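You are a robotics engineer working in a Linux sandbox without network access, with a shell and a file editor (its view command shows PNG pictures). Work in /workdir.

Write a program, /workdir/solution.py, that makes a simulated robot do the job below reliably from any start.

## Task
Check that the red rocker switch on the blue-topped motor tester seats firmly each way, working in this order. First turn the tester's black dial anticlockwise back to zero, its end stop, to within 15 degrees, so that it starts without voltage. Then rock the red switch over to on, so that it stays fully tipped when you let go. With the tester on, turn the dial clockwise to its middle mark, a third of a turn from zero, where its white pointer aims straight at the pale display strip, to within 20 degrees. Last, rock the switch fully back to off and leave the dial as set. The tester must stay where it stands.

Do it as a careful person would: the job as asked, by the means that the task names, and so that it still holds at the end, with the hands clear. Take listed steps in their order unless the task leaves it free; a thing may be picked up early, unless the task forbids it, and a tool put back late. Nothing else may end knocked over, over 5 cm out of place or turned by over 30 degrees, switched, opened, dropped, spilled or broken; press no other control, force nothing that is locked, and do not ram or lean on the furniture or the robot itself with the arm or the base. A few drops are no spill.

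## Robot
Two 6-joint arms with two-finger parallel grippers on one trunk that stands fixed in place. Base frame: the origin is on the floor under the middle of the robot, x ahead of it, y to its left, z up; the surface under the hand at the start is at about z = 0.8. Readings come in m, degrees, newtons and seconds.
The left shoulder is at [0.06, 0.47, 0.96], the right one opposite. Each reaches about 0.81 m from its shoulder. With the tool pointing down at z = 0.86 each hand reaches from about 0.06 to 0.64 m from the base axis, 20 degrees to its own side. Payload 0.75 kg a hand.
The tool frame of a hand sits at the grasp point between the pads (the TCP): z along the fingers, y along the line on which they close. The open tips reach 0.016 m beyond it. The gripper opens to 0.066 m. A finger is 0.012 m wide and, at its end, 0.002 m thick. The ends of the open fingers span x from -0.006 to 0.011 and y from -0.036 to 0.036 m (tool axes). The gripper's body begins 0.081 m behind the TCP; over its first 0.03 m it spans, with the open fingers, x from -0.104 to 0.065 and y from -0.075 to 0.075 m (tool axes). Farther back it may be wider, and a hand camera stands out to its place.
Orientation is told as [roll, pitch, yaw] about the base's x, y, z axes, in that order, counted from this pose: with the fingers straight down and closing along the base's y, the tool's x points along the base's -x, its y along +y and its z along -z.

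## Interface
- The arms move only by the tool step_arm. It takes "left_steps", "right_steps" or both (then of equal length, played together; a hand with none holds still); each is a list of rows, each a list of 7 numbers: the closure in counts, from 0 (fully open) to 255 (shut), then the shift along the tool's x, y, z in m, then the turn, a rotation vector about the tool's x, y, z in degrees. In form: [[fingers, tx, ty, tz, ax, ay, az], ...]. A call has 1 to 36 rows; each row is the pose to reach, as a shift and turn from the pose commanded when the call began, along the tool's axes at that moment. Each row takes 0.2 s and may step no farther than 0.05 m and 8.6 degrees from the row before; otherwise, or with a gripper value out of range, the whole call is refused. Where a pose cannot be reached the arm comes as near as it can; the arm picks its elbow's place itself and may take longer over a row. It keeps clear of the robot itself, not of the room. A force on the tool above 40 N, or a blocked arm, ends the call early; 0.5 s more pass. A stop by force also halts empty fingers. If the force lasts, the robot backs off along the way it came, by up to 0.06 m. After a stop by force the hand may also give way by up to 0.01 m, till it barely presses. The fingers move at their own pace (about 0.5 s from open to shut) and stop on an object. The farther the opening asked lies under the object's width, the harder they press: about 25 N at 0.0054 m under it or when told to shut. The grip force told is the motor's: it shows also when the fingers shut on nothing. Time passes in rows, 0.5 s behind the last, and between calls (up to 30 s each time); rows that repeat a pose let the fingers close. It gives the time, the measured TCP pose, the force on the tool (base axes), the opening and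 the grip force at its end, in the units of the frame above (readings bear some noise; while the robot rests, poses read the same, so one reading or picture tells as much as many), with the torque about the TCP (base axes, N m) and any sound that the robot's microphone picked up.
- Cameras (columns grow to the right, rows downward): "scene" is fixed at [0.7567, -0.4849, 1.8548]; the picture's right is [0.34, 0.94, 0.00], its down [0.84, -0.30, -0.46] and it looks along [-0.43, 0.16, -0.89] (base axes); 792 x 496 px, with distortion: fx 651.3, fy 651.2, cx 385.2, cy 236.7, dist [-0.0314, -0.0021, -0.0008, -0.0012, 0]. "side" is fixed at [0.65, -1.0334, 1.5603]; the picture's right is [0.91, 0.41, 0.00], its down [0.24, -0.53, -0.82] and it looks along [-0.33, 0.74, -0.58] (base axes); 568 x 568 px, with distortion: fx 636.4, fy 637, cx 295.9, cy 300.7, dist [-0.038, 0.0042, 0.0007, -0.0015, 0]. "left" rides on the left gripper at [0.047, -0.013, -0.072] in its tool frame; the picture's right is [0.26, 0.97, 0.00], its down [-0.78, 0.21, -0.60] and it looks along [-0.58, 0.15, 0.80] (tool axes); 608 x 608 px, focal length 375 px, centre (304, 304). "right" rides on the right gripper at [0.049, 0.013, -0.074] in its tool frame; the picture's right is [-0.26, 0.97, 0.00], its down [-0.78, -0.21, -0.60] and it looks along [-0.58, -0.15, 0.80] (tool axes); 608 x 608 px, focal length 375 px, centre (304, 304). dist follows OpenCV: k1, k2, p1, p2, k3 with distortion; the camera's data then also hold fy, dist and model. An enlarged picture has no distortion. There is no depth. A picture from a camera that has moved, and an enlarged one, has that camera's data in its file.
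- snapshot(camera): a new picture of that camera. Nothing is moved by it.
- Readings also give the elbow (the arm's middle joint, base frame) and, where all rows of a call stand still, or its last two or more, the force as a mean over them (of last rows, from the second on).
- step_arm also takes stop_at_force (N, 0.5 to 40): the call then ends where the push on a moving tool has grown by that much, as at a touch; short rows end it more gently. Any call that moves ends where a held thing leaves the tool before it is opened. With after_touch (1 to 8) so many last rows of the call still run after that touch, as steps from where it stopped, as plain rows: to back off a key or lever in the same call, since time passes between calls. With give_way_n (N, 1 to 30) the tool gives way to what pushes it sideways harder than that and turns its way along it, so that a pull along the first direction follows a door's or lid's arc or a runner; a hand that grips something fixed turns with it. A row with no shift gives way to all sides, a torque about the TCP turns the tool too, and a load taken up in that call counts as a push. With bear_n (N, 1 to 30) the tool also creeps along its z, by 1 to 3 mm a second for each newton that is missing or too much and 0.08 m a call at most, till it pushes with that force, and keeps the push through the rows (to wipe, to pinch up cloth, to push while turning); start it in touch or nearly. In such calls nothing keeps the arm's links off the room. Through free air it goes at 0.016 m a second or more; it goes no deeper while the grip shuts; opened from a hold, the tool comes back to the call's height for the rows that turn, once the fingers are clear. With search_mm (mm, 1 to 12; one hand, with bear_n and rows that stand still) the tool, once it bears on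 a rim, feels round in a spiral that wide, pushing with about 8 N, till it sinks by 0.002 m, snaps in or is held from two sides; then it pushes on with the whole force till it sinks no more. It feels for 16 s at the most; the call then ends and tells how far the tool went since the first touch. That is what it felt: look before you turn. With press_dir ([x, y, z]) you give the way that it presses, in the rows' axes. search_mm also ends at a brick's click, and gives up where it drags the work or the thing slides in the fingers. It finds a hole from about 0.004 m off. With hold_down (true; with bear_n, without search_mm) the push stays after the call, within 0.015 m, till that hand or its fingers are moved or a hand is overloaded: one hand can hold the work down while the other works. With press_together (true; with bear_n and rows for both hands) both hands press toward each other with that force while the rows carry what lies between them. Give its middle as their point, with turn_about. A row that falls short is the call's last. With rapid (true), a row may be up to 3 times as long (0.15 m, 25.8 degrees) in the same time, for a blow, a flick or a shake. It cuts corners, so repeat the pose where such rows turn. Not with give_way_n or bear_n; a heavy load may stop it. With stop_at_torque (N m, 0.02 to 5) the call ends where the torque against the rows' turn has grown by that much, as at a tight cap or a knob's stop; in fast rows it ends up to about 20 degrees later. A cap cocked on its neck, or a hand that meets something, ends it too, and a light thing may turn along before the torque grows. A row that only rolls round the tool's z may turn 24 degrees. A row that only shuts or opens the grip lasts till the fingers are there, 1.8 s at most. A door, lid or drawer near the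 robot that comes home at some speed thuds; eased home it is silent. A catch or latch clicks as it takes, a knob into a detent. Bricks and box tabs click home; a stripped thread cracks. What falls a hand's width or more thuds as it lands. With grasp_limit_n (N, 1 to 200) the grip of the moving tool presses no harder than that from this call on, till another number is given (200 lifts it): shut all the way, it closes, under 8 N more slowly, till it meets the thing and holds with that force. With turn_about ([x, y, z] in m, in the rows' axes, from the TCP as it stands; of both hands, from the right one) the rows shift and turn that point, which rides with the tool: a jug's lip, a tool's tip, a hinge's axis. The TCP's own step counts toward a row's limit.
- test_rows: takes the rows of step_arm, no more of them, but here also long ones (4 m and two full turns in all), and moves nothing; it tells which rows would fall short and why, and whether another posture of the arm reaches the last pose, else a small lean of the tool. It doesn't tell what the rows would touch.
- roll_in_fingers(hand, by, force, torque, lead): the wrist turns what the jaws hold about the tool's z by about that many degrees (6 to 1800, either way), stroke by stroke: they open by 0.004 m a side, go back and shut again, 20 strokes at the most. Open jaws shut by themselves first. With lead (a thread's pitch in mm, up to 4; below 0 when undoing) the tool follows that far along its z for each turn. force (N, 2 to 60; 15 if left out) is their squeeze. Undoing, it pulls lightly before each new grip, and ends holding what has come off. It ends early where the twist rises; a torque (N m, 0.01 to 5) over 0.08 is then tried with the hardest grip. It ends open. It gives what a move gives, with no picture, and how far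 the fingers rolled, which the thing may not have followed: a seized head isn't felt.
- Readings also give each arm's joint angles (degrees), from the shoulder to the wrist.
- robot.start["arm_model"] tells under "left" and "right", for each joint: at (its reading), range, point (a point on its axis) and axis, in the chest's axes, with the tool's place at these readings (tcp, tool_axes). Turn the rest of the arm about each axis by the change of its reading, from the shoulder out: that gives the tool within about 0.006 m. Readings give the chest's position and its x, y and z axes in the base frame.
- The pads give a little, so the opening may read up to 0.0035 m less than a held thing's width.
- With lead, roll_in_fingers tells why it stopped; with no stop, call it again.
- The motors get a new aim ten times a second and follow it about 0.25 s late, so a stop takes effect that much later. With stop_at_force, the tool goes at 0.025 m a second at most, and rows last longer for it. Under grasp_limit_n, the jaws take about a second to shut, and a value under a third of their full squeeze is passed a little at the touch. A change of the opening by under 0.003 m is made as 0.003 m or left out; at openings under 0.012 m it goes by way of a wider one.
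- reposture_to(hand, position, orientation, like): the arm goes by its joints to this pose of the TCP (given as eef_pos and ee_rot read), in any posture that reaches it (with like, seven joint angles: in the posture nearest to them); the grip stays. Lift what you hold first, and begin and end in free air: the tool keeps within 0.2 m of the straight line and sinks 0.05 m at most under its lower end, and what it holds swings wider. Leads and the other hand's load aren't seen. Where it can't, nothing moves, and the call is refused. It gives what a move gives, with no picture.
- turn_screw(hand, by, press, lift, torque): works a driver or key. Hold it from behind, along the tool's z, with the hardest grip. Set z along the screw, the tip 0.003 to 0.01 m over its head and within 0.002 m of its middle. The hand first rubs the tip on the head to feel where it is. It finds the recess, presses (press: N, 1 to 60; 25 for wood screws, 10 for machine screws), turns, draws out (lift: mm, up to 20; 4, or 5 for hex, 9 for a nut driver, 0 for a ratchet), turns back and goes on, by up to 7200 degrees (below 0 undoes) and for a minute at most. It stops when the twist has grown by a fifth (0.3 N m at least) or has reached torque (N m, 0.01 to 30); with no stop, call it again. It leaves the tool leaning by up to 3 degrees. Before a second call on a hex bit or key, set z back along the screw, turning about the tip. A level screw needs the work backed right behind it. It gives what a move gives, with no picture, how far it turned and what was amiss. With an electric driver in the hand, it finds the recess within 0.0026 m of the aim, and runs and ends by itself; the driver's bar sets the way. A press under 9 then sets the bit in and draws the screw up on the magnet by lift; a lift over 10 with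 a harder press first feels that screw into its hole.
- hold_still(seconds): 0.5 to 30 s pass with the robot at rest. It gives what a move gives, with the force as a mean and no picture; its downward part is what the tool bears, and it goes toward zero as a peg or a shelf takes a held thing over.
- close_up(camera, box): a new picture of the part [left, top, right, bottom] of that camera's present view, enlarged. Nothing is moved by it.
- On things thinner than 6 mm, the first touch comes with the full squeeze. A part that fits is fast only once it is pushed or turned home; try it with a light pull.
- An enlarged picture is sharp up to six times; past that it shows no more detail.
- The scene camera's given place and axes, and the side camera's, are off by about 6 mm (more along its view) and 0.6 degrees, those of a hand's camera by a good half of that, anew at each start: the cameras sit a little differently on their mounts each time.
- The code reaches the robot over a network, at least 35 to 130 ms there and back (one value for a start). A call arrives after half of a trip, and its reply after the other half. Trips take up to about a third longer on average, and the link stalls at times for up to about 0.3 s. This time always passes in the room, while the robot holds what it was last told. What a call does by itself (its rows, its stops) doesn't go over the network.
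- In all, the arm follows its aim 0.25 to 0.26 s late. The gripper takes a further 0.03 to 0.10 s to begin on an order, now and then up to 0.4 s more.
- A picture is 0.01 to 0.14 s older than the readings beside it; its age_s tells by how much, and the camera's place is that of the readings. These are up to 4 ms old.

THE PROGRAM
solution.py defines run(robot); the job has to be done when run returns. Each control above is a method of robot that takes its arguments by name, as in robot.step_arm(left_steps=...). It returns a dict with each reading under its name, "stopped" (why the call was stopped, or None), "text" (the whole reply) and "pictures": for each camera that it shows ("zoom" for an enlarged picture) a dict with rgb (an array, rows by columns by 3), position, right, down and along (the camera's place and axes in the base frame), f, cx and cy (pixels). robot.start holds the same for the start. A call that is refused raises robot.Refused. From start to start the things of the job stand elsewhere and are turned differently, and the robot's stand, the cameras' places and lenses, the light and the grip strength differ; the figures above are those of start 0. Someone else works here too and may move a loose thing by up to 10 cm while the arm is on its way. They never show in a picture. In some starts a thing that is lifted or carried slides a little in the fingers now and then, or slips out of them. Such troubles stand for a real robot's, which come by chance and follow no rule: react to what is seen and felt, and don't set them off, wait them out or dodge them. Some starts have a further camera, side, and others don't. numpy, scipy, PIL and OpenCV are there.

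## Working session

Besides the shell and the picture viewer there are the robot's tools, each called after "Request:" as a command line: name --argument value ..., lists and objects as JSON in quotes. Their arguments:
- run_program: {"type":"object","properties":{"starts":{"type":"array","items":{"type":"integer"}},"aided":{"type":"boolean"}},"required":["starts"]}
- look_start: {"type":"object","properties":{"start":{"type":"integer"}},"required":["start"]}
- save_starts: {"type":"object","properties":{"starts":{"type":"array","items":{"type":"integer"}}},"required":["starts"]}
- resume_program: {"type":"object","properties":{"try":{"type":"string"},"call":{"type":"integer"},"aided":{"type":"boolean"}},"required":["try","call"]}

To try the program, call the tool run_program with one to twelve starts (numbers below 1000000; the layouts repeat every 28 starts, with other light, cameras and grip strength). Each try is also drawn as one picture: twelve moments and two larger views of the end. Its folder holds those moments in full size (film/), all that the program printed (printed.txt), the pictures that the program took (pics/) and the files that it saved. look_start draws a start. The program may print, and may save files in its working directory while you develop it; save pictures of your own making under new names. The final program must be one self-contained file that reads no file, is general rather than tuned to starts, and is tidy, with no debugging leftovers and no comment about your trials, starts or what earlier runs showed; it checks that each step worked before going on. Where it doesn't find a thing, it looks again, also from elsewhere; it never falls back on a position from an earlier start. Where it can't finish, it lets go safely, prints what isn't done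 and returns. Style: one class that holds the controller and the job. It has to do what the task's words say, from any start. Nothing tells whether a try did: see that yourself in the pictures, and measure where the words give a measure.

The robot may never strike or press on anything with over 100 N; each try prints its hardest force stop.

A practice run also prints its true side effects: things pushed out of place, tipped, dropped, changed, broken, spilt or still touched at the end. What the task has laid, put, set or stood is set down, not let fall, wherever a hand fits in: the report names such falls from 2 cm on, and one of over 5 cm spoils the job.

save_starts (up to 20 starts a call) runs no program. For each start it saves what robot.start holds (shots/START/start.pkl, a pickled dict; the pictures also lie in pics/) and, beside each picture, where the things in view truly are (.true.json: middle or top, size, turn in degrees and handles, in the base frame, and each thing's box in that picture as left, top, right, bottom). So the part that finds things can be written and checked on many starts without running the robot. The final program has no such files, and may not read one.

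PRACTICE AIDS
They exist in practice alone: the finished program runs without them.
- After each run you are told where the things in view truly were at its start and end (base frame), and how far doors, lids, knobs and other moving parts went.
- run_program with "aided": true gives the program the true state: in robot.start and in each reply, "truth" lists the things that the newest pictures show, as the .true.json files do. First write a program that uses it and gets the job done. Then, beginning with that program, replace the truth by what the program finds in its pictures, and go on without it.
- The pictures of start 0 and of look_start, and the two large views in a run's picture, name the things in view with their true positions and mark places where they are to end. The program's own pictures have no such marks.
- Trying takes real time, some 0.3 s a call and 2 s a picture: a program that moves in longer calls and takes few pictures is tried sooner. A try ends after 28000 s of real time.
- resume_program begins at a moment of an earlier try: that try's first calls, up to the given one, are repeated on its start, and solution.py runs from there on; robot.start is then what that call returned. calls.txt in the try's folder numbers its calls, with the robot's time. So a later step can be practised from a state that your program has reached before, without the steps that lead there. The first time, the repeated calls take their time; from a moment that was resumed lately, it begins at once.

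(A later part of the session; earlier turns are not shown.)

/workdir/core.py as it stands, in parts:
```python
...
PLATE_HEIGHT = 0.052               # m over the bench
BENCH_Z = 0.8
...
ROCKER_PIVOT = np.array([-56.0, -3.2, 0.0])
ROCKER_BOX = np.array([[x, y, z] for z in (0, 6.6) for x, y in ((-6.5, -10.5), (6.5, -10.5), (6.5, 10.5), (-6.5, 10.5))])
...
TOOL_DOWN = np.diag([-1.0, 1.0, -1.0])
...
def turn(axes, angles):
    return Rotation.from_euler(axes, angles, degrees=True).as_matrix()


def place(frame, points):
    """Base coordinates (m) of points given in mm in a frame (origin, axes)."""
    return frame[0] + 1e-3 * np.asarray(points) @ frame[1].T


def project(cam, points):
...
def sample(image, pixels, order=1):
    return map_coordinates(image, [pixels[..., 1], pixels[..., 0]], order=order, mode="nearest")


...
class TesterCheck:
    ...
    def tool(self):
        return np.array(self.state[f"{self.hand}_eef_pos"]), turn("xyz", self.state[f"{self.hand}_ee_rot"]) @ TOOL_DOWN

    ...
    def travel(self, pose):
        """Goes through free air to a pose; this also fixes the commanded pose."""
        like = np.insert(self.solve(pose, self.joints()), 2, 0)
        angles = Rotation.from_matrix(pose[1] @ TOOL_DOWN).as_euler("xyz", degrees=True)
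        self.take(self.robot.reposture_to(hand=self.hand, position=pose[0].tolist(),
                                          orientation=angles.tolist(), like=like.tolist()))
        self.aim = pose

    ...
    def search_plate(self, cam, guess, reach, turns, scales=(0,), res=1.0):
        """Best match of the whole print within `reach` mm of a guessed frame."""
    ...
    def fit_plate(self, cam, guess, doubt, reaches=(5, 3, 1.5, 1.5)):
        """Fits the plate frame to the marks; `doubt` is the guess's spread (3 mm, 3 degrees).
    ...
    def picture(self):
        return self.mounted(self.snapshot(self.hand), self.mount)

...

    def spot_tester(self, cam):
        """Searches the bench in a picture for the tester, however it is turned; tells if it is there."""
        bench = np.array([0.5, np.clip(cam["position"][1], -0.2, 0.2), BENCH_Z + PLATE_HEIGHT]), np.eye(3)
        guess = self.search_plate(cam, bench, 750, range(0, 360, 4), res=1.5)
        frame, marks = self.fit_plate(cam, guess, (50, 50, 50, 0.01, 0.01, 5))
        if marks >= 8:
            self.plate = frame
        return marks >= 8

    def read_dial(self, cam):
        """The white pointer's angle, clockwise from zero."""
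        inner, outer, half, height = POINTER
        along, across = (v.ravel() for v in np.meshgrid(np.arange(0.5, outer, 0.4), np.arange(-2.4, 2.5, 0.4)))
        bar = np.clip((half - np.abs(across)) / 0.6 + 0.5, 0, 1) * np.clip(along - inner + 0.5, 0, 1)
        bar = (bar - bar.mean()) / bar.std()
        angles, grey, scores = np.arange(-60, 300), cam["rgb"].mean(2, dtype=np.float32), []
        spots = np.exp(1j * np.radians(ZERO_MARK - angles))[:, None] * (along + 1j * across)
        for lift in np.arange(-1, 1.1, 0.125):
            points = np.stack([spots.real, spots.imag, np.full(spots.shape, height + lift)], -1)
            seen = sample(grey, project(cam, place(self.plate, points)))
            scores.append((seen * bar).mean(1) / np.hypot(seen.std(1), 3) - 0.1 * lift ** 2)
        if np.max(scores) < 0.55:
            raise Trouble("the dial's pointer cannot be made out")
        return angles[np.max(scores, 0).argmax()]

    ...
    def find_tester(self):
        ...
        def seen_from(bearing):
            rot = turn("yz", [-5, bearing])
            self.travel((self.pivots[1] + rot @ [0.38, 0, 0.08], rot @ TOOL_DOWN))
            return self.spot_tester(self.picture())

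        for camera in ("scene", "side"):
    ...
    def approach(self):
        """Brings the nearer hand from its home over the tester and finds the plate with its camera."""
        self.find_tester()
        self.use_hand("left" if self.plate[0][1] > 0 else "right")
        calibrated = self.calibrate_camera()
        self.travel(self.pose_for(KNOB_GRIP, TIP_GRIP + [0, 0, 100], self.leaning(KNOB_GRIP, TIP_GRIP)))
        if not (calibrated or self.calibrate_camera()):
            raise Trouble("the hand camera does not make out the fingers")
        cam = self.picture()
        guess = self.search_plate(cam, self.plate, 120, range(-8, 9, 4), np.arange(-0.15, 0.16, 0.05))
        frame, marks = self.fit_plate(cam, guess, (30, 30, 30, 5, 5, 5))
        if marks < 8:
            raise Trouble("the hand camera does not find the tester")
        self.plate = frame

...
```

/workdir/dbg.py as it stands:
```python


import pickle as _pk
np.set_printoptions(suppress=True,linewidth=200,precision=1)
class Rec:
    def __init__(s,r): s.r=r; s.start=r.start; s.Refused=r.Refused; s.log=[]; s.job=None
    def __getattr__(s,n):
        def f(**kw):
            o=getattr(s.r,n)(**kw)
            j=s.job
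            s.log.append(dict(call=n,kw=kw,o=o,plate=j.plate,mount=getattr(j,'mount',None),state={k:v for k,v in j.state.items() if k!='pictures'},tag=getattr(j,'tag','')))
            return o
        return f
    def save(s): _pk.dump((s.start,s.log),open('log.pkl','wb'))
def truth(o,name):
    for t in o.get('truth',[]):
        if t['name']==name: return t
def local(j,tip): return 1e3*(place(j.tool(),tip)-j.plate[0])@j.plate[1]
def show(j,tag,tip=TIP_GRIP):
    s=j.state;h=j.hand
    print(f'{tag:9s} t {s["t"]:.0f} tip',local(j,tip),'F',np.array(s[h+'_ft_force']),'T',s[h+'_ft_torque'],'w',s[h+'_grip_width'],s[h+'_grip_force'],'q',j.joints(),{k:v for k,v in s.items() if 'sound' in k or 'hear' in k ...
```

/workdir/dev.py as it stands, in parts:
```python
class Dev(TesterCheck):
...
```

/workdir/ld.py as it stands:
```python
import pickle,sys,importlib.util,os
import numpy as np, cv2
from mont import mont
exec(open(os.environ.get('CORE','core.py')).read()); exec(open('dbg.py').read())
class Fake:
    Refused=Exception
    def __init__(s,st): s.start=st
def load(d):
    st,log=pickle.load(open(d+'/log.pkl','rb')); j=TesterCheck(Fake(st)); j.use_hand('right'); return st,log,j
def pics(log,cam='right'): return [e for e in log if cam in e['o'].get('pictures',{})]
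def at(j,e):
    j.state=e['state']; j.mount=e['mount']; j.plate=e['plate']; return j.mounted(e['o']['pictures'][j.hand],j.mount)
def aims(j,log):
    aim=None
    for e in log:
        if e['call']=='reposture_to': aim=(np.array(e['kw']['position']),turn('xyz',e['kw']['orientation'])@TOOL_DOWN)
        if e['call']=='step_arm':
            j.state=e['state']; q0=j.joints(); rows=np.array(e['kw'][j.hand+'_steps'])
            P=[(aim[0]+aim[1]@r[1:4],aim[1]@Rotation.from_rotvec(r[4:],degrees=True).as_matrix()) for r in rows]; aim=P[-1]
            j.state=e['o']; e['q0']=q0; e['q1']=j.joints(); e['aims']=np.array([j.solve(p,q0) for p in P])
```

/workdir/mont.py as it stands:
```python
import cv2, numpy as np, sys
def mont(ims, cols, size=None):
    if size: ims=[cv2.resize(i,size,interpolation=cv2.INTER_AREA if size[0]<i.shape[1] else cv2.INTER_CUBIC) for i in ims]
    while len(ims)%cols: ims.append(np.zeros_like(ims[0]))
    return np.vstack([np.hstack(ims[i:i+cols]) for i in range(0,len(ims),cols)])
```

View /workdir/view/a.png

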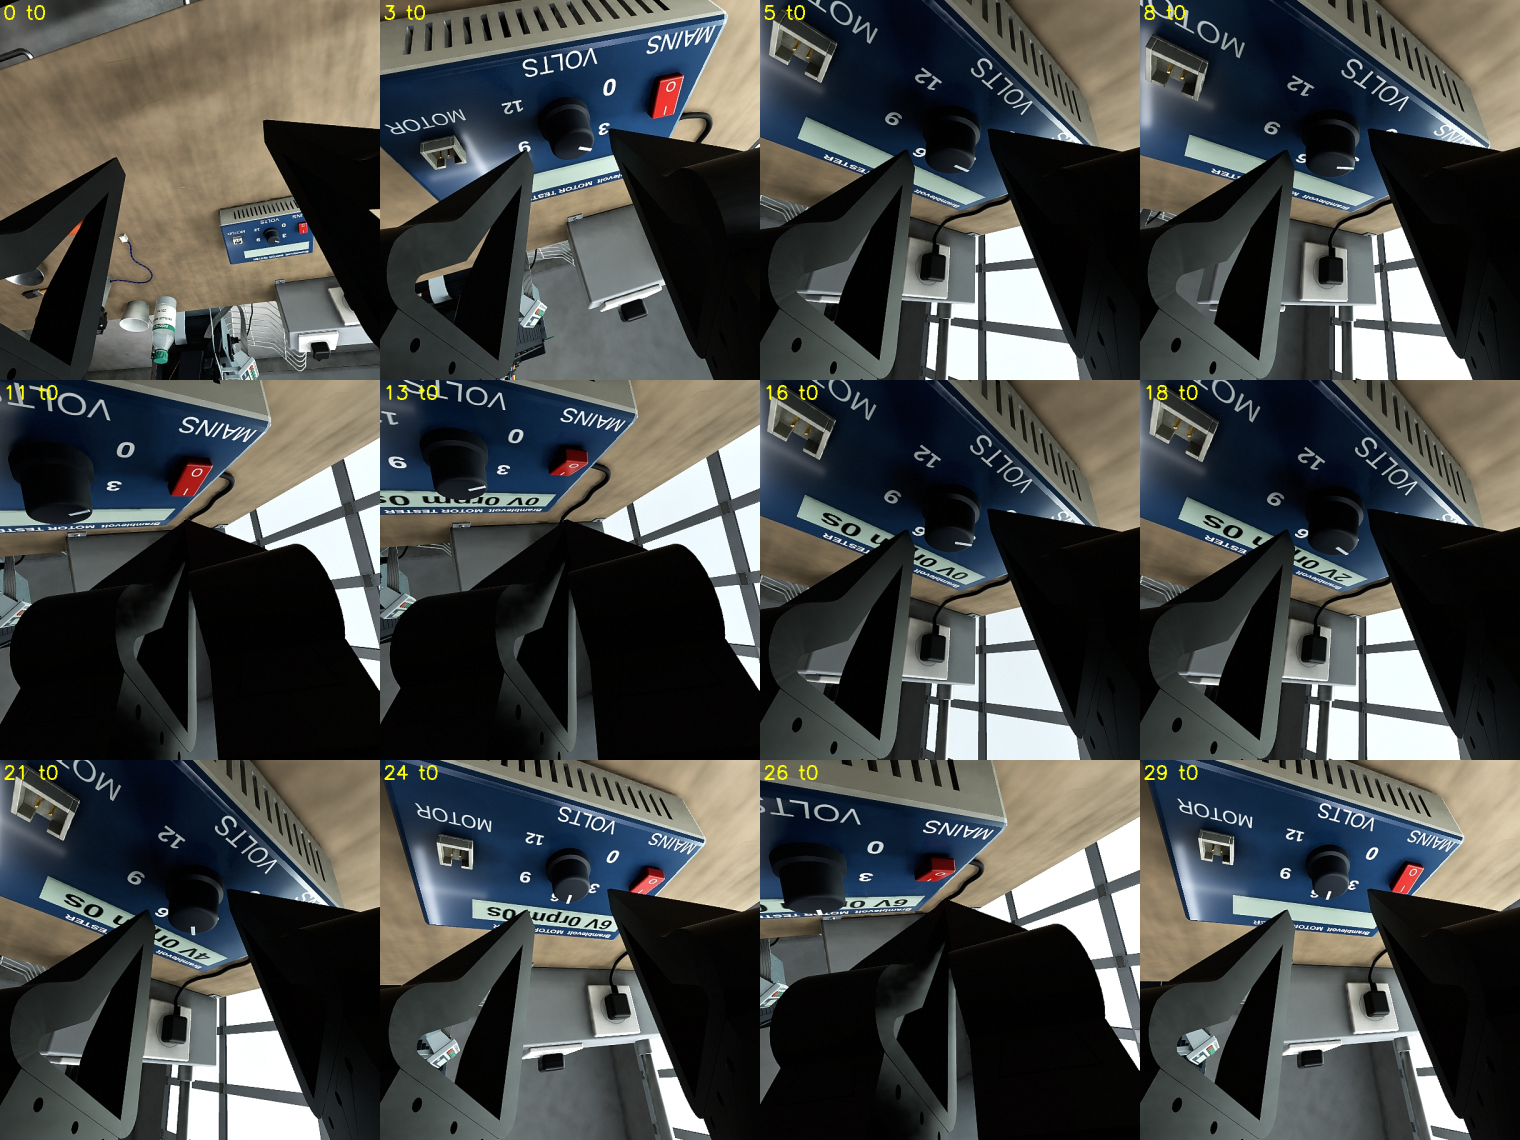

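```bash
cd /workdir && cat > t8.py <<'EOF'
from ld import *
import time,json
from multiprocessing import Pool
cv2.setNumThreads(1)
def one(k):
    st=pickle.load(open(f'shots/{k}/start.pkl','rb')); j=TesterCheck(Fake(st))
    T=[t for c in st['pictures'] for t in json.load(open(f'shots/{k}/pics/000_{c}.true.json'))['things'] if t['name']=='volts dial'][0]['pivot']
    out=[]
    for h in ('right',):
        cam=st['pictures'][h]
        bench = np.array([0.5, np.clip(cam["position"][1], -0.2, 0.2), BENCH_Z + PLATE_HEIGHT]), np.eye(3)
        for scales in ((0,),(-0.12,0,0.12)):
            t=time.time()
            g=j.search_plate(cam,bench,450,range(0,360,4),scales,res=1.5)
            f,n=j.fit_plate(cam,g,(50,50,50,5,5,5))
            out.append(f"{h} n={n} {(1e3*(g[0]-T)).round()} {round(np.degrees(np.arctan2(g[1][1,0],g[1][0,0])))} -> {(1e3*(f[0]-T)).round()} tilt {np.degrees(np.arccos(f[1][2,2])):.1f} {time.time()-t:.1f}s")
    return f'{k} {st["right_eef_pos"][1]} '+' | '.join(out)
if __name__=='__main__':
    ks=sorted(int(x) for x in os.listdir('shots'))[40:]
    with Pool(2) as p:
        for r in p.imap(one,ks): print(r,flush=True)
EOF
OMP_NUM_THREADS=1 timeout 570 python t8.py
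```

```text
100 -0.1667 right n=18 [  2. -14.   0.] -88 -> [  4. -14.  -2.] tilt 2.0 0.8s | right n=18 [  2. -14.   0.] -88 -> [  4. -14.  -2.] tilt 2.0 1.8s
101 -0.1872 right n=24 [12.  7.  0.] -92 -> [-4.  5. 11.] tilt 1.7 0.7s | right n=24 [12.  7.  0.] -92 -> [-4.  5. 11.] tilt 1.7 1.7s
102 -0.2028 right n=11 [-9. 29.  0.] -92 -> [-9. 29.  1.] tilt 3.7 0.7s | right n=11 [-9. 29.  0.] -92 -> [-9. 29.  1.] tilt 3.7 1.7s
103 -0.1703 right n=0 [146.  -8.   0.] 88 -> [146.  -8.   0.] tilt 0.0 0.6s | right n=17 [-10. -26.  37.] -92 -> [ 20. -22.  12.] tilt 3.1 1.8s
104 -0.1766 right n=16 [ -2. -19.   0.] -84 -> [  3. -16.  -5.] tilt 3.1 0.7s | right n=16 [ -2. -19.   0.] -84 -> [  3. -16.  -5.] tilt 3.1 1.7s
105 -0.1692 right n=24 [ 21. -10.   0.] -92 -> [  8. -12.   8.] tilt 1.7 0.7s | right n=24 [ 21. -10.   0.] -92 -> [  8. -12.   8.] tilt 1.7 1.8s
106 -0.1841 right n=4 [77.  7.  0.] 84 -> [ 89.  11. -11.] tilt 2.5 0.7s | right n=21 [ 17.   9. -37.] -96 -> [-14.   3. -10.] tilt 3.9 1.7s
107 -0.1634 right n=17 [-13.  -2.   0.] -92 -> [-9. -1. -3.] tilt 3.1 0.7s | right n=17 [ 24.   4. -36.] -96 -> [-9. -1. -3.] tilt 3.1 1.8s
108 -0.1601 right n=24 [ -2. -19.   0.] -88 -> [  4. -19.  -6.] tilt 2.5 0.7s | right n=24 [ -2. -19.   0.] -88 -> [  4. -19.  -6.] tilt 2.5 1.7s
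109 -0.1729 right n=24 [  5. -15.   0.] -92 -> [  0. -15.   4.] tilt 0.5 0.7s | right n=24 [  5. -15.   0.] -92 -> [  0. -15.   4.] tilt 0.5 1.8s
110 -0.2383 right n=19 [-14. -13.   0.] -88 -> [-7. -9. -6.] tilt 1.5 0.7s | right n=19 [-14. -13.   0.] -88 -> [-7. -9. -6.] tilt 1.5 1.6s
111 -0.1685 right n=21 [ 1. -5.  0.] -92 -> [-1. -5.  0.] tilt 1.0 0.7s | right n=21 [ 1. -5.  0.] -92 -> [-1. -5.  0.] tilt 1.0 1.8s
112 -0.1705 right n=4 [77. 13.  0.] 88 -> [ 89.  16. -10.] tilt 1.7 0.6s | right n=24 [ 16.   5. -37.] -92 -> [-14.   4.  -9.] tilt 3.3 1.7s
113 -0.2469 right n=11 [ -4. -14.   0.] -88 -> [  6. -12.  -9.] tilt 1.2 0.7s | right n=11 [ -4. -14.   0.] -88 -> [  6. -12.  -9.] tilt 1.2 1.8s
114 -0.2338 right n=14 [18. -6.  0.] -92 -> [ 4. -8. 10.] tilt 1.4 0.8s | right n=14 [18. -6.  0.] -92 -> [ 4. -8. 10.] tilt 1.4 1.7s
115 -0.7512 right n=0 [ 339. -469.    0.] -172 -> [ 339. -469.    0.] tilt 0.0 0.6s | right n=0 [ 339. -469.    0.] -172 -> [ 339. -469.    0.] tilt 0.0 1.6s
116 -0.6765 right n=0 [ 256. -346.    0.] 20 -> [ 256. -346.    0.] tilt 0.0 0.6s | right n=0 [  44. -427.   40.] 20 -> [  44. -427.   40.] tilt 0.0 1.6s
117 -0.2263 right n=11 [-16.   6.   0.] -88 -> [-11.   8.  -2.] tilt 2.1 0.7s | right n=11 [-16.   6.   0.] -88 -> [-11.   8.  -2.] tilt 2.1 1.7s
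118 -0.6764 right n=0 [-337. -388.    0.] -108 -> [-337. -388.    0.] tilt 0.0 0.6s | right n=0 [-379. -361.  -41.] -96 -> [-379. -361.  -41.] tilt 0.0 1.7s
119 -0.1295 right n=18 [ 14. -20.   0.] -92 -> [  4. -21.   8.] tilt 1.0 0.7s | right n=18 [ 14. -20.   0.] -92 -> [  4. -21.   8.] tilt 1.0 1.8s
120 -0.1699 right n=0 [248.  64.   0.] 20 -> [248.  64.   0.] tilt 0.0 0.6s | right n=18 [  2.   1. -36.] -96 -> [-13.  -3. -21.] tilt 4.3 1.8s
121 -0.1756 right n=24 [ 20. -13.   0.] -92 -> [ 11. -13.   6.] tilt 2.1 0.7s | right n=24 [ 20. -13.   0.] -92 -> [ 11. -13.   6.] tilt 2.1 1.8s
122 -0.1181 right n=0 [ 0. 33.  0.] 20 -> [ 0. 33.  0.] tilt 0.0 0.6s | right n=4 [122. -16.  36.] 88 -> [127. -17.  39.] tilt 5.3 1.7s
123 -0.1675 right n=22 [-7.  9.  0.] -92 -> [-6.  9. -1.] tilt 1.5 0.7s | right n=22 [-7.  9.  0.] -92 -> [-6.  9. -1.] tilt 1.5 1.8s
124 -0.1819 right n=24 [-7.  8.  0.] -84 -> [-8.  8.  0.] tilt 1.5 0.7s | right n=24 [-7.  8.  0.] -84 -> [-8.  8.  0.] tilt 1.5 1.8s
125 -0.1625 right n=24 [ 18. -10.   0.] -92 -> [  9. -10.   6.] tilt 1.7 0.8s | right n=24 [ 18. -10.   0.] -92 -> [  9. -10.   6.] tilt 1.7 1.8s
126 -0.1051 right n=20 [6. 2. 0.] -92 -> [-1.  1.  6.] tilt 1.2 0.6s | right n=20 [6. 2. 0.] -92 -> [-1.  1.  6.] tilt 1.2 1.6s
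127 -0.6763 right n=0 [ 317. -298.    0.] -164 -> [ 317. -298.    0.] tilt 0.0 0.6s | right n=0 [ 317. -298.    0.] -164 -> [ 317. -298.    0.] tilt 0.0 1.6s
128 -0.7317 right n=0 [ 263. -408.    0.] -168 -> [ 263. -408.    0.] tilt 0.0 0.5s | right n=0 [ 224. -530.   35.] 12 -> [ 224. -530.   35.] tilt 0.0 1.5s
129 -0.6763 right n=0 [ 341. -475.    0.] -176 -> [ 341. -475.    0.] tilt 0.0 0.5s | right n=0 [ 285. -393.   41.] -176 -> [ 285. -393.   41.] tilt 0.0 1.5s
130 -0.1795 right n=17 [-12.  30.   0.] -92 -> [-14.  30.   2.] tilt 4.4 0.6s | right n=17 [-12.  30.   0.] -92 -> [-14.  30.   2.] tilt 4.4 1.5s
131 -0.1224 right n=0 [219. 114.   0.] 20 -> [219. 114.   0.] tilt 0.0 0.5s | right n=24 [ -6. -24.  37.] -92 -> [ 16. -22.  21.] tilt 3.5 1.6s
132 -0.1787 right n=16 [ -7. -11.   0.] -84 -> [  2. -10.  -7.] tilt 2.4 0.6s | right n=16 [ -7. -11.   0.] -84 -> [  2. -10.  -7.] tilt 2.4 1.6s
133 -0.1604 right n=24 [ 18. -10.   0.] -92 -> [  9. -11.   7.] tilt 1.6 0.7s | right n=24 [ 18. -10.   0.] -92 -> [  9. -11.   7.] tilt 1.6 1.6s
134 -0.2346 right n=11 [-2.  5.  0.] -96 -> [-6.  4.  5.] tilt 3.6 0.6s | right n=11 [-2.  5.  0.] -96 -> [-6.  4.  5.] tilt 3.6 1.5s
135 -0.1713 right n=13 [-14.  -2.   0.] -92 -> [-9. -2. -3.] tilt 2.5 0.7s | right n=13 [-14.  -2.   0.] -92 -> [-9. -2. -3.] tilt 2.5 1.6s
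136 -0.2049 right n=23 [  2. -26.   0.] -88 -> [ 10. -24.  -8.] tilt 2.2 0.6s | right n=23 [  2. -26.   0.] -88 -> [ 10. -24.  -8.] tilt 2.2 1.6s
137 -0.186 right n=22 [ 15. -15.   0.] -92 -> [  6. -17.   6.] tilt 0.9 0.6s | right n=22 [ 15. -15.   0.] -92 -> [  6. -17.   6.] tilt 0.9 1.6s
138 -0.7511 right n=0 [ 330. -490.    0.] -172 -> [ 330. -490.    0.] tilt 0.0 0.5s | right n=0 [ 297. -493.   35.] -172 -> [ 297. -493.   35.] tilt 0.0 1.5s
139 -0.7302 right n=0 [ 341. -540.    0.] 4 -> [ 341. -540.    0.] tilt 0.0 0.5s | right n=0 [ 341. -540.    0.] 4 -> [ 341. -540.    0.] tilt 0.0 1.6s
140 -0.1591 right n=4 [76.  8.  0.] 88 -> [84.  9. -8.] tilt 1.5 0.7s | right n=22 [ 13.  -3. -37.] -92 -> [-19.  -3.  -7.] tilt 3.4 1.6s
141 -0.2073 right n=20 [  7. -15.   0.] -88 -> [  6. -15.  -0.] tilt 1.7 0.6s | right n=20 [  7. -15.   0.] -88 -> [  6. -15.  -0.] tilt 1.7 1.7s
142 -0.7511 right n=0 [ -81. -483.    0.] -164 -> [ -81. -483.    0.] tilt 0.0 0.5s | right n=0 [ 264. -505.   35.] -172 -> [ 264. -505.   35.] tilt 0.0 1.5s
143 -0.185 right n=17 [-1. 24.  0.] -92 -> [-5. 24.  2.] tilt 3.1 0.7s | right n=17 [-1. 24.  0.] -92 -> [-5. 24.  2.] tilt 3.1 1.7s
144 -0.1704 right n=20 [-13.  18.   0.] -92 -> [-17.  18.   5.] tilt 3.8 0.6s | right n=20 [-13.  18.   0.] -92 -> [-17.  18.   5.] tilt 3.8 1.5s
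145 -0.176 right n=23 [-25.  13.   0.] -88 -> [-11.  15. -10.] tilt 2.3 0.6s | right n=23 [ 19.  19. -36.] -92 -> [-11.  15. -10.] tilt 2.3 1.7s
146 -0.2383 right n=0 [322.  60.   0.] 20 -> [322.  60.   0.] tilt 0.0 0.6s | right n=9 [ 28.  -8. -37.] -100 -> [ 23.  -9. -33.] tilt 2.4 1.8s
147 -0.1261 right n=23 [ 11. -22.   0.] -92 -> [  3. -23.   5.] tilt 0.9 0.7s | right n=23 [ 11. -22.   0.] -92 -> [  3. -23.   5.] tilt 0.9 1.7s
148 -0.1585 right n=19 [-37.  -3.   0.] -96 -> [-18.  -2. -12.] tilt 4.7 0.7s | right n=19 [  5.   2. -36.] -96 -> [-18.  -2. -12.] tilt 4.7 1.7s
149 -0.1833 right n=0 [ 8. 13.  0.] 20 -> [ 8. 13.  0.] tilt 0.0 0.6s | right n=24 [-21. -14.  36.] -88 -> [ 11. -13.  11.] tilt 2.9 1.7s
150 -0.172 right n=0 [ 148. -539.    0.] -36 -> [ 148. -539.    0.] tilt 0.0 0.5s | right n=20 [  2. -32.  39.] -92 -> [ 29. -29.  16.] tilt 4.9 1.6s
151 -0.183 right n=18 [-4.  7.  0.] -88 -> [ 5.  8. -8.] tilt 1.1 0.7s | right n=18 [-4.  7.  0.] -88 -> [ 5.  8. -8.] tilt 1.1 1.8s
152 -0.2466 right n=10 [-17.   5.   0.] -84 -> [-12.   7.  -4.] tilt 1.9 0.7s | right n=10 [-17.   5.   0.] -84 -> [-12.   7.  -4.] tilt 1.9 1.6s
153 -0.1898 right n=24 [23. -9.  0.] -92 -> [  6. -10.  12.] tilt 1.7 0.6s | right n=0 [ 77. -10.  40.] 88 -> [ 77. -10.  40.] tilt 0.0 1.4s
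154 -0.1148 right n=23 [2. 5. 0.] -92 -> [-8.  4. 10.] tilt 1.7 0.7s | right n=23 [2. 5. 0.] -92 -> [-8.  4. 10.] tilt 1.7 1.8s
155 -0.1691 right n=24 [ 11. -47.   0.] -92 -> [  8. -46.   2.] tilt 3.8 0.6s | right n=24 [ 11. -47.   0.] -92 -> [  8. -46.   2.] tilt 3.8 1.6s
156 -0.7317 right n=0 [ 197. -528.    0.] 20 -> [ 197. -528.    0.] tilt 0.0 0.6s | right n=0 [ 197. -528.    0.] 20 -> [ 197. -528.    0.] tilt 0.0 1.6s
157 -0.1645 right n=24 [12.  5.  0.] -92 -> [2. 3. 8.] tilt 1.6 0.7s | right n=24 [12.  5.  0.] -92 -> [2. 3. 8.] tilt 1.6 1.6s
158 -0.2341 right n=10 [-2. 30.  0.] -92 -> [-11.  28.   8.] tilt 4.3 0.7s | right n=10 [-2. 30.  0.] -92 -> [-11.  28.   8.] tilt 4.3 1.7s
159 -0.1166 right n=0 [-22.  34.   0.] 20 -> [-22.  34.   0.] tilt 0.0 0.5s | right n=24 [-12. -21.  41.] -92 -> [ 16. -22.  18.] tilt 3.2 1.6s
```

```bash
cd /workdir && cp core.py core_v2.py && python - <<'EOF'
s=open('core.py').read()
a=s.index('    def spot_tester'); b=s.index('    def read_dial')
s=s[:a]+'''    def spot_tester(self, cam, scales=(0,), tilt=0.01):
        """Searches the bench in a picture for the tester, however it is turned; tells if it is there.

        `scales` and `tilt` (degrees) allow for the error in the camera's pose."""
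        bench = np.array([0.5, np.clip(cam["position"][1], -0.2, 0.2), BENCH_Z + PLATE_HEIGHT]), np.eye(3)
        for scale in scales:
            guess = self.search_plate(cam, bench, 750, range(0, 360, 4), [scale], res=1.5)
            frame, marks = self.fit_plate(cam, guess, (50, 50, 50, tilt, tilt, 5))
            rocker = project(cam, place(frame, ROCKER_PIVOT + ROCKER_BOX[4:] * [0.5, 0.5, 1]))
            red, green, blue = (np.median(sample(channel, rocker)) for channel in np.moveaxis(cam["rgb"], 2, 0))
            if marks >= (5 if red > 1.5 * max(green, blue) else 8):  # glare can wash out much of the print
                self.plate = frame
                return True
        return False

'''+s[b:]
s=s.replace('''            rot = turn("yz", [-5, bearing])
            self.travel((self.pivots[1] + rot @ [0.38, 0, 0.08], rot @ TOOL_DOWN))
            return self.spot_tester(self.picture())
''','''            self.travel((self.pivots[1] + turn("z", bearing) @ [0.4, 0, 0.13], turn("yz", [-18, bearing]) @ TOOL_DOWN))
            return self.spot_tester(self.picture(), scales=(0, -0.08, 0.08, -0.16, 0.16), tilt=5)
''')
s=s.replace("range(-8, 9, 4), np.arange(-0.15, 0.16, 0.05))","range(-12, 13, 4), np.linspace(-0.25, 0.25, 11))")
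open('core.py','w').write(s)
EOF
cat > t9.py <<'EOF'
from ld import *
import time,json,glob
rng=np.random.default_rng(0)
for k,c in [(126,'scene'),(128,'scene'),(139,'scene'),(152,'scene'),(106,'scene'),(139,'side'),(128,'side'),(127,'side'),(115,'side'),(0,'side'),(8,'side')]:
    st=pickle.load(open(f'shots/{k}/start.pkl','rb')); j=TesterCheck(Fake(st))
    T=[t for cc in st['pictures'] for t in json.load(open(f'shots/{k}/pics/000_{cc}.true.json'))['things'] if t['name']=='volts dial'][0]['pivot']
    ok=j.spot_tester(st['pictures'][c]); print(k,c,ok,(1e3*(j.plate[0]-T)).round() if ok else '')
for d in sorted(glob.glob('runs/01[45]*')):
    st,log,j=load(d); P=pics(log); e=P[1]; cam=at(j,e); ref=P[2]['plate']; g0=e['plate']; out=[]
    t=time.time()
    for i in range(12):
        g=(g0[0]+(rng.uniform(-1,1,3)*[.06,.06,.025] if i else 0), turn('xyz',rng.uniform(-1,1,3)*[3,3,8]*(i>0))@g0[1])
        guess = j.search_plate(cam, g, 120, range(-12, 13, 4), np.linspace(-0.25, 0.25, 11))
        f,n=j.fit_plate(cam,guess,(30,30,30,5,5,5)); out.append(f'{n}/{1e3*np.linalg.norm(f[0]-ref[0]):.0f}')
    print(d,(1e3*(ref[0]-g0[0])).round(),out,round((time.time()-t)/12,1))
EOF
OMP_NUM_THREADS=1 python t9.py
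```

```text
126 scene True [-7.  1. -0.]
128 scene True [-9.  9. -3.]
139 scene True [16. -8. -0.]
152 scene True [ 7.  2. -6.]
106 scene True [11. -3.  8.]
139 side False 
128 side True [ 2. -5. -0.]
127 side False 
115 side False 
0 side False 
8 side False 
runs/014_start10 [ 8.  4. -7.] ['24/0', '24/0', '24/0', '24/0', '24/0', '24/0', '24/0', '24/0', '24/0', '24/0', '24/0', '24/0'] 0.3
runs/014_start19 [-3.  9.  9.] ['23/0', '23/0', '23/0', '23/0', '23/0', '23/0', '23/0', '23/0', '23/0', '23/0', '23/0', '23/0'] 0.3
runs/014_start23 [-4.  4.  0.] ['24/0', '24/0', '24/0', '24/0', '24/0', '24/0', '24/0', '24/0', '24/0', '24/0', '24/0', '24/0'] 0.3
runs/014_start8 [  4.   5. -10.] ['25/0', '25/0', '25/0', '25/0', '25/0', '25/0', '25/0', '25/0', '25/0', '25/0', '25/0', '25/0'] 0.3
runs/015_start1 [ 5. -0. -1.] ['25/0', '25/0', '25/0', '25/0', '25/0', '25/0', '25/0', '25/0', '25/0', '25/0', '25/0', '25/0'] 0.3
runs/015_start11 [ 2. 26. -1.] ['25/0', '25/0', '25/0', '25/0', '25/0', '25/0', '25/0', '25/0', '25/0', '25/0', '25/0', '25/0'] 0.3
runs/015_start3 [-3.  7.  7.] ['25/0', '25/0', '25/0', '25/0', '25/0', '25/0', '25/0', '25/0', '25/0', '25/0', '25/0', '25/0'] 0.3
runs/015_start4 [-6.  3. -1.] ['25/0', '25/0', '25/0', '25/0', '25/0', '25/0', '25/0', '25/0', '25/0', '25/0', '25/0', '25/0'] 0.3
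runs/015_start5 [ 9. -9. 13.] ['24/0', '24/0', '24/0', '24/0', '24/0', '24/0', '24/0', '24/0', '24/0', '24/0', '24/0', '24/0'] 0.3
runs/015_start6 [-2. -2. -5.] ['25/0', '25/0', '25/0', '25/0', '25/0', '25/0', '25/0', '25/0', '25/0', '25/0', '25/0', '25/0'] 0.3
```

```bash
cd /workdir && cat > blind.py <<'EOF'

_spot=Dev.spot_tester
def _blind(s,cam,scales=(0,),tilt=0.01):
    if tilt<1: return False
    r=_spot(s,cam,scales,tilt); print('survey',s.hand,s.tool()[0].round(3).tolist(),r,s.marks,s.plate[0].round(3).tolist() if r else ''); return r
Dev.spot_tester=_blind
EOF
cat core.py dbg.py dev.py blind.py > solution.py
```

```text
(no output)
```

Request:
run_program --starts '[139,144,151,128,17,22]' --aided true

```text
start 139: the program ran to its end; ended at 176 s after 131 calls; force stops 0; side effects: none; picture: runs/019_start139/film.png
truly, at the start (base frame, m): volts dial middle [0.609, -0.065, 0.861], turned to 60.0 degrees (shut 0.0, open 240.0); tester power switch middle [0.604, -0.009, 0.855], turned to -12.0 degrees (shut -12.0, open 12.0); blue rag middle [0.372, -0.802, 0.803], its own corners [[0.262, -0.686, 0.803], [0.273, -0.922, 0.803], [0.474, -0.915, 0.803], [0.463, -0.679, 0.803]], 100% lying open; foam swab middle [0.545, -0.792, 0.806], turned -87.0 degrees; felt oiler middle [0.528, -0.955, 0.807], turned -87.0 degrees; cover screw middle [0.625, -0.668, 0.807], turned -135.0 degrees; steel parts dish middle [0.635, -0.665, 0.813], turned -90.0 degrees; star screwdriver middle [0.535, -0.516, 0.813], turned 0.0 degrees; cover screw middle [0.645, -0.684, 0.807], turned 100.0 degrees; right bench drawer middle [0.41, -0.901, 0.691], slid to 0.0 (shut 0.0, open 0.33); cover screw middle [0.644, -0.643, 0.807], turned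 -130.0 degrees
truly, at the end (base frame, m): volts dial middle [0.608, -0.065, 0.861], turned to 119.8 degrees (shut 0.0, open 240.0); tester power switch middle [0.604, -0.009, 0.855], turned to -12.0 degrees (shut -12.0, open 12.0); blue rag middle [0.372, -0.802, 0.803], its own corners [[0.262, -0.686, 0.803], [0.273, -0.922, 0.803], [0.474, -0.915, 0.803], [0.463, -0.679, 0.803]], 100% lying open; foam swab middle [0.545, -0.792, 0.806], turned -87.0 degrees; felt oiler middle [0.528, -0.955, 0.807], turned -87.0 degrees; cover screw middle [0.625, -0.668, 0.807], turned -135.0 degrees; steel parts dish middle [0.635, -0.665, 0.813], turned -90.0 degrees; star screwdriver middle [0.535, -0.516, 0.813], turned 0.0 degrees; cover screw middle [0.645, -0.684, 0.807], turned 100.0 degrees; right bench drawer middle [0.41, -0.901, 0.691], slid to 0.0 (shut 0.0, open 0.33); cover screw middle [0.644, -0.643, 0.807], turned -130.0 degrees
truly, parts that move: volts dial turns from 0 (shut) to 240 (open) degrees: 60 at the start, -0 to 119.8 on the way, 119.8 at the end; tester power switch turns from -12 (shut) to 12 (open) degrees: -12 at the start, -12 to 12 on the way, -12 at the end; right bench drawer slides from 0 (shut) to 330 (open) mm: 0 at the start, 0 to 0 on the way, 0 at the end; left bench drawer slides from 0 (shut) to 330 (open) mm: 0 at the start, 0 to 0 on the way, 0 at the end; motor pulley turns from 0 (shut) to 360 (open) degrees: -0 at the start, -0 to -0 on the way, -0 at the end
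survey right [0.392, -0.241, 1.077] True [24] [0.613, -0.073, 0.854]
Done: switched on and off, dial at its middle mark.
calls 131 t 175.6 maxF 20 mount [-1.4  0.5  2.9 -0.1]

start 144: the program ran to its end; ended at 166 s after 117 calls; force stops 0; side effects: none; picture: runs/019_start144/film.png
truly, at the start (base frame, m): volts dial middle [0.608, -0.115, 0.861], turned to 60.0 degrees (shut 0.0, open 240.0); tester power switch middle [0.604, -0.059, 0.855], turned to -12.0 degrees (shut -12.0, open 12.0); motor tester middle [0.63, -0.12, 0.829], turned -90.0 degrees
truly, at the end (base frame, m): volts dial middle [0.608, -0.115, 0.861], turned to 117.2 degrees (shut 0.0, open 240.0); tester power switch middle [0.604, -0.059, 0.855], turned to -12.0 degrees (shut -12.0, open 12.0); motor tester middle [0.63, -0.12, 0.829], turned -90.0 degrees; left bench drawer middle [0.41, -0.109, 0.691], slid to 0.0 (shut 0.0, open 0.33)
truly, parts that move: volts dial turns from 0 (shut) to 240 (open) degrees: 60 at the start, -0 to 117.2 on the way, 117.2 at the end; tester power switch turns from -12 (shut) to 12 (open) degrees: -12 at the start, -12 to 12 on the way, -12 at the end; left bench drawer slides from 0 (shut) to 330 (open) mm: 0 at the start, 0 to 0 on the way, 0 at the end; motor pulley turns from 0 (shut) to 360 (open) degrees: -0 at the start, -0 to -0 on the way, -0 at the end
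survey right [0.39, -0.237, 1.077] True [23] [0.595, -0.105, 0.864]
Done: switched on and off, dial at its middle mark.
calls 117 t 165.9 maxF 22 mount [-3.6 -4.5 11.4 -0.2]

start 151: the program ran to its end; ended at 154 s after 109 calls; force stops 0; side effects: none; picture: runs/019_start151/film.png
truly, at the start (base frame, m): volts dial middle [0.609, -0.115, 0.861], turned to 60.0 degrees (shut 0.0, open 240.0); tester power switch middle [0.604, -0.059, 0.855], turned to -12.0 degrees (shut -12.0, open 12.0); left bench drawer middle [0.41, -0.109, 0.691], slid to 0.0 (shut 0.0, open 0.33); motor tester middle [0.63, -0.12, 0.829], turned -90.0 degrees
truly, at the end (base frame, m): volts dial middle [0.608, -0.115, 0.861], turned to 114.8 degrees (shut 0.0, open 240.0); tester power switch middle [0.604, -0.059, 0.855], turned to -12.0 degrees (shut -12.0, open 12.0); left bench drawer middle [0.41, -0.109, 0.691], slid to 0.0 (shut 0.0, open 0.33); motor tester middle [0.63, -0.12, 0.829], turned -90.0 degrees
truly, parts that move: volts dial turns from 0 (shut) to 240 (open) degrees: 60 at the start, -0 to 114.8 on the way, 114.8 at the end; tester power switch turns from -12 (shut) to 12 (open) degrees: -12 at the start, -12 to 12 on the way, -12 at the end; left bench drawer slides from 0 (shut) to 330 (open) mm: 0 at the start, 0 to 0 on the way, 0 at the end
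survey right [0.39, -0.237, 1.076] True [25] [0.619, -0.104, 0.848]
Done: switched on and off, dial at its middle mark.
calls 109 t 154.2 maxF 25 mount [  7.2   1.2 -11.4   0.2]

start 128: the program ran to its end; ended at 160 s after 111 calls; force stops 0; side effects: none; picture: runs/019_start128/film.png
truly, at the start (base frame, m): volts dial middle [0.559, -0.065, 0.861], turned to 60.0 degrees (shut 0.0, open 240.0); tester power switch middle [0.554, -0.009, 0.855], turned to -12.0 degrees (shut -12.0, open 12.0); blue rag middle [0.322, -0.802, 0.803], its own corners [[0.212, -0.686, 0.803], [0.223, -0.922, 0.803], [0.424, -0.915, 0.803], [0.413, -0.679, 0.803]], 100% lying open; foam swab middle [0.495, -0.792, 0.806], turned -87.0 degrees; felt oiler middle [0.478, -0.955, 0.807], turned -87.0 degrees; cover screw middle [0.575, -0.668, 0.807], turned -135.0 degrees; steel parts dish middle [0.585, -0.665, 0.813], turned -90.0 degrees; cover screw middle [0.595, -0.684, 0.807], turned 100.0 degrees; cover screw middle [0.594, -0.643, 0.807], turned -130.0 degrees; star screwdriver middle [0.485, -0.516, 0.813], turned 0.0 degrees; motor tester middle [0.58, -0.07, 0.829], turned -90.0 degrees; sponge middle [0.266, -1.1, 0.816]
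truly, at the end (base frame, m): volts dial middle [0.558, -0.065, 0.861], turned to 118.5 degrees (shut 0.0, open 240.0); tester power switch middle [0.554, -0.009, 0.855], turned to -12.0 degrees (shut -12.0, open 12.0); blue rag middle [0.322, -0.802, 0.803], its own corners [[0.212, -0.686, 0.803], [0.223, -0.922, 0.803], [0.424, -0.915, 0.803], [0.413, -0.679, 0.803]], 100% lying open; foam swab middle [0.495, -0.792, 0.806], turned -87.0 degrees; felt oiler middle [0.478, -0.955, 0.807], turned -87.0 degrees; cover screw middle [0.575, -0.668, 0.807], turned -135.0 degrees; steel parts dish middle [0.585, -0.665, 0.813], turned -90.0 degrees; cover screw middle [0.595, -0.684, 0.807], turned 100.0 degrees; cover screw middle [0.594, -0.643, 0.807], turned -130.0 degrees; star screwdriver middle [0.485, -0.516, 0.813], turned 0.0 degrees; motor tester middle [0.58, -0.07, 0.829], turned -90.0 degrees; sponge middle [0.266, -1.1, 0.816]
truly, parts that move: volts dial turns from 0 (shut) to 240 (open) degrees: 60 at the start, -0 to 118.5 on the way, 118.5 at the end; tester power switch turns from -12 (shut) to 12 (open) degrees: -12 at the start, -12 to 12 on the way, -12 at the end; motor pulley turns from 0 (shut) to 360 (open) degrees: -0 at the start, -0 to -0 on the way, -0 at the end
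survey right [0.392, -0.24, 1.077] True [19] [0.554, -0.078, 0.837]
Done: switched on and off, dial at its middle mark.
calls 111 t 159.6 maxF 23 mount [-2.6  0.8 -1.7  0. ]

start 17: the program ran to its end; ended at 182 s after 126 calls; force stops 0; side effects: none; picture: runs/019_start17/film.png
truly, at the start (base frame, m): volts dial middle [0.608, -0.115, 0.861], turned to 60.0 degrees (shut 0.0, open 240.0); tester power switch middle [0.604, -0.059, 0.855], turned to -12.0 degrees (shut -12.0, open 12.0)
truly, at the end (base frame, m): volts dial middle [0.608, -0.115, 0.861], turned to 115.3 degrees (shut 0.0, open 240.0); tester power switch middle [0.604, -0.059, 0.855], turned to -12.0 degrees (shut -12.0, open 12.0); left bench drawer middle [0.41, -0.109, 0.691], slid to 0.0 (shut 0.0, open 0.33); motor tester middle [0.63, -0.12, 0.829], turned -90.0 degrees
truly, parts that move: volts dial turns from 0 (shut) to 240 (open) degrees: 60 at the start, -0 to 115.3 on the way, 115.3 at the end; tester power switch turns from -12 (shut) to 12 (open) degrees: -12 at the start, -12 to 12 on the way, -12 at the end; left bench drawer slides from 0 (shut) to 330 (open) mm: 0 at the start, 0 to 0 on the way, 0 at the end; motor pulley turns from 0 (shut) to 360 (open) degrees: -0 at the start, -0 to -0 on the way, -0 at the end
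survey right [0.389, -0.237, 1.076] True [25] [0.619, -0.104, 0.864]
Done: switched on and off, dial at its middle mark.
calls 126 t 182.0 maxF 26 mount [ 8.5 -4.   1.6 -0.3]

start 22: the program ran to its end; ended at 158 s after 112 calls; force stops 0; side effects: none; picture: runs/019_start22/film.png
truly, at the start (base frame, m): volts dial middle [0.609, -0.115, 0.861], turned to 60.0 degrees (shut 0.0, open 240.0); tester power switch middle [0.604, -0.059, 0.855], turned to -12.0 degrees (shut -12.0, open 12.0); left bench drawer middle [0.41, -0.109, 0.691], slid to 0.0 (shut 0.0, open 0.33)
truly, at the end (base frame, m): volts dial middle [0.608, -0.115, 0.861], turned to 114.3 degrees (shut 0.0, open 240.0); tester power switch middle [0.604, -0.059, 0.855], turned to -12.0 degrees (shut -12.0, open 12.0); left bench drawer middle [0.41, -0.109, 0.691], slid to 0.0 (shut 0.0, open 0.33); motor tester middle [0.63, -0.12, 0.829], turned -90.0 degrees
truly, parts that move: volts dial turns from 0 (shut) to 240 (open) degrees: 60 at the start, -0 to 114.3 on the way, 114.3 at the end; tester power switch turns from -12 (shut) to 12 (open) degrees: -12 at the start, -12 to 12 on the way, -12 at the end; left bench drawer slides from 0 (shut) to 330 (open) mm: 0 at the start, 0 to 0 on the way, 0 at the end; motor pulley turns from 0 (shut) to 360 (open) degrees: -0 at the start, -0 to -0 on the way, -0 at the end
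survey right [0.389, -0.237, 1.076] True [25] [0.596, -0.11, 0.863]
Done: switched on and off, dial at its middle mark.
calls 112 t 158.3 maxF 23 mount [-4.9 -2.9 10.3 -0.1]
```

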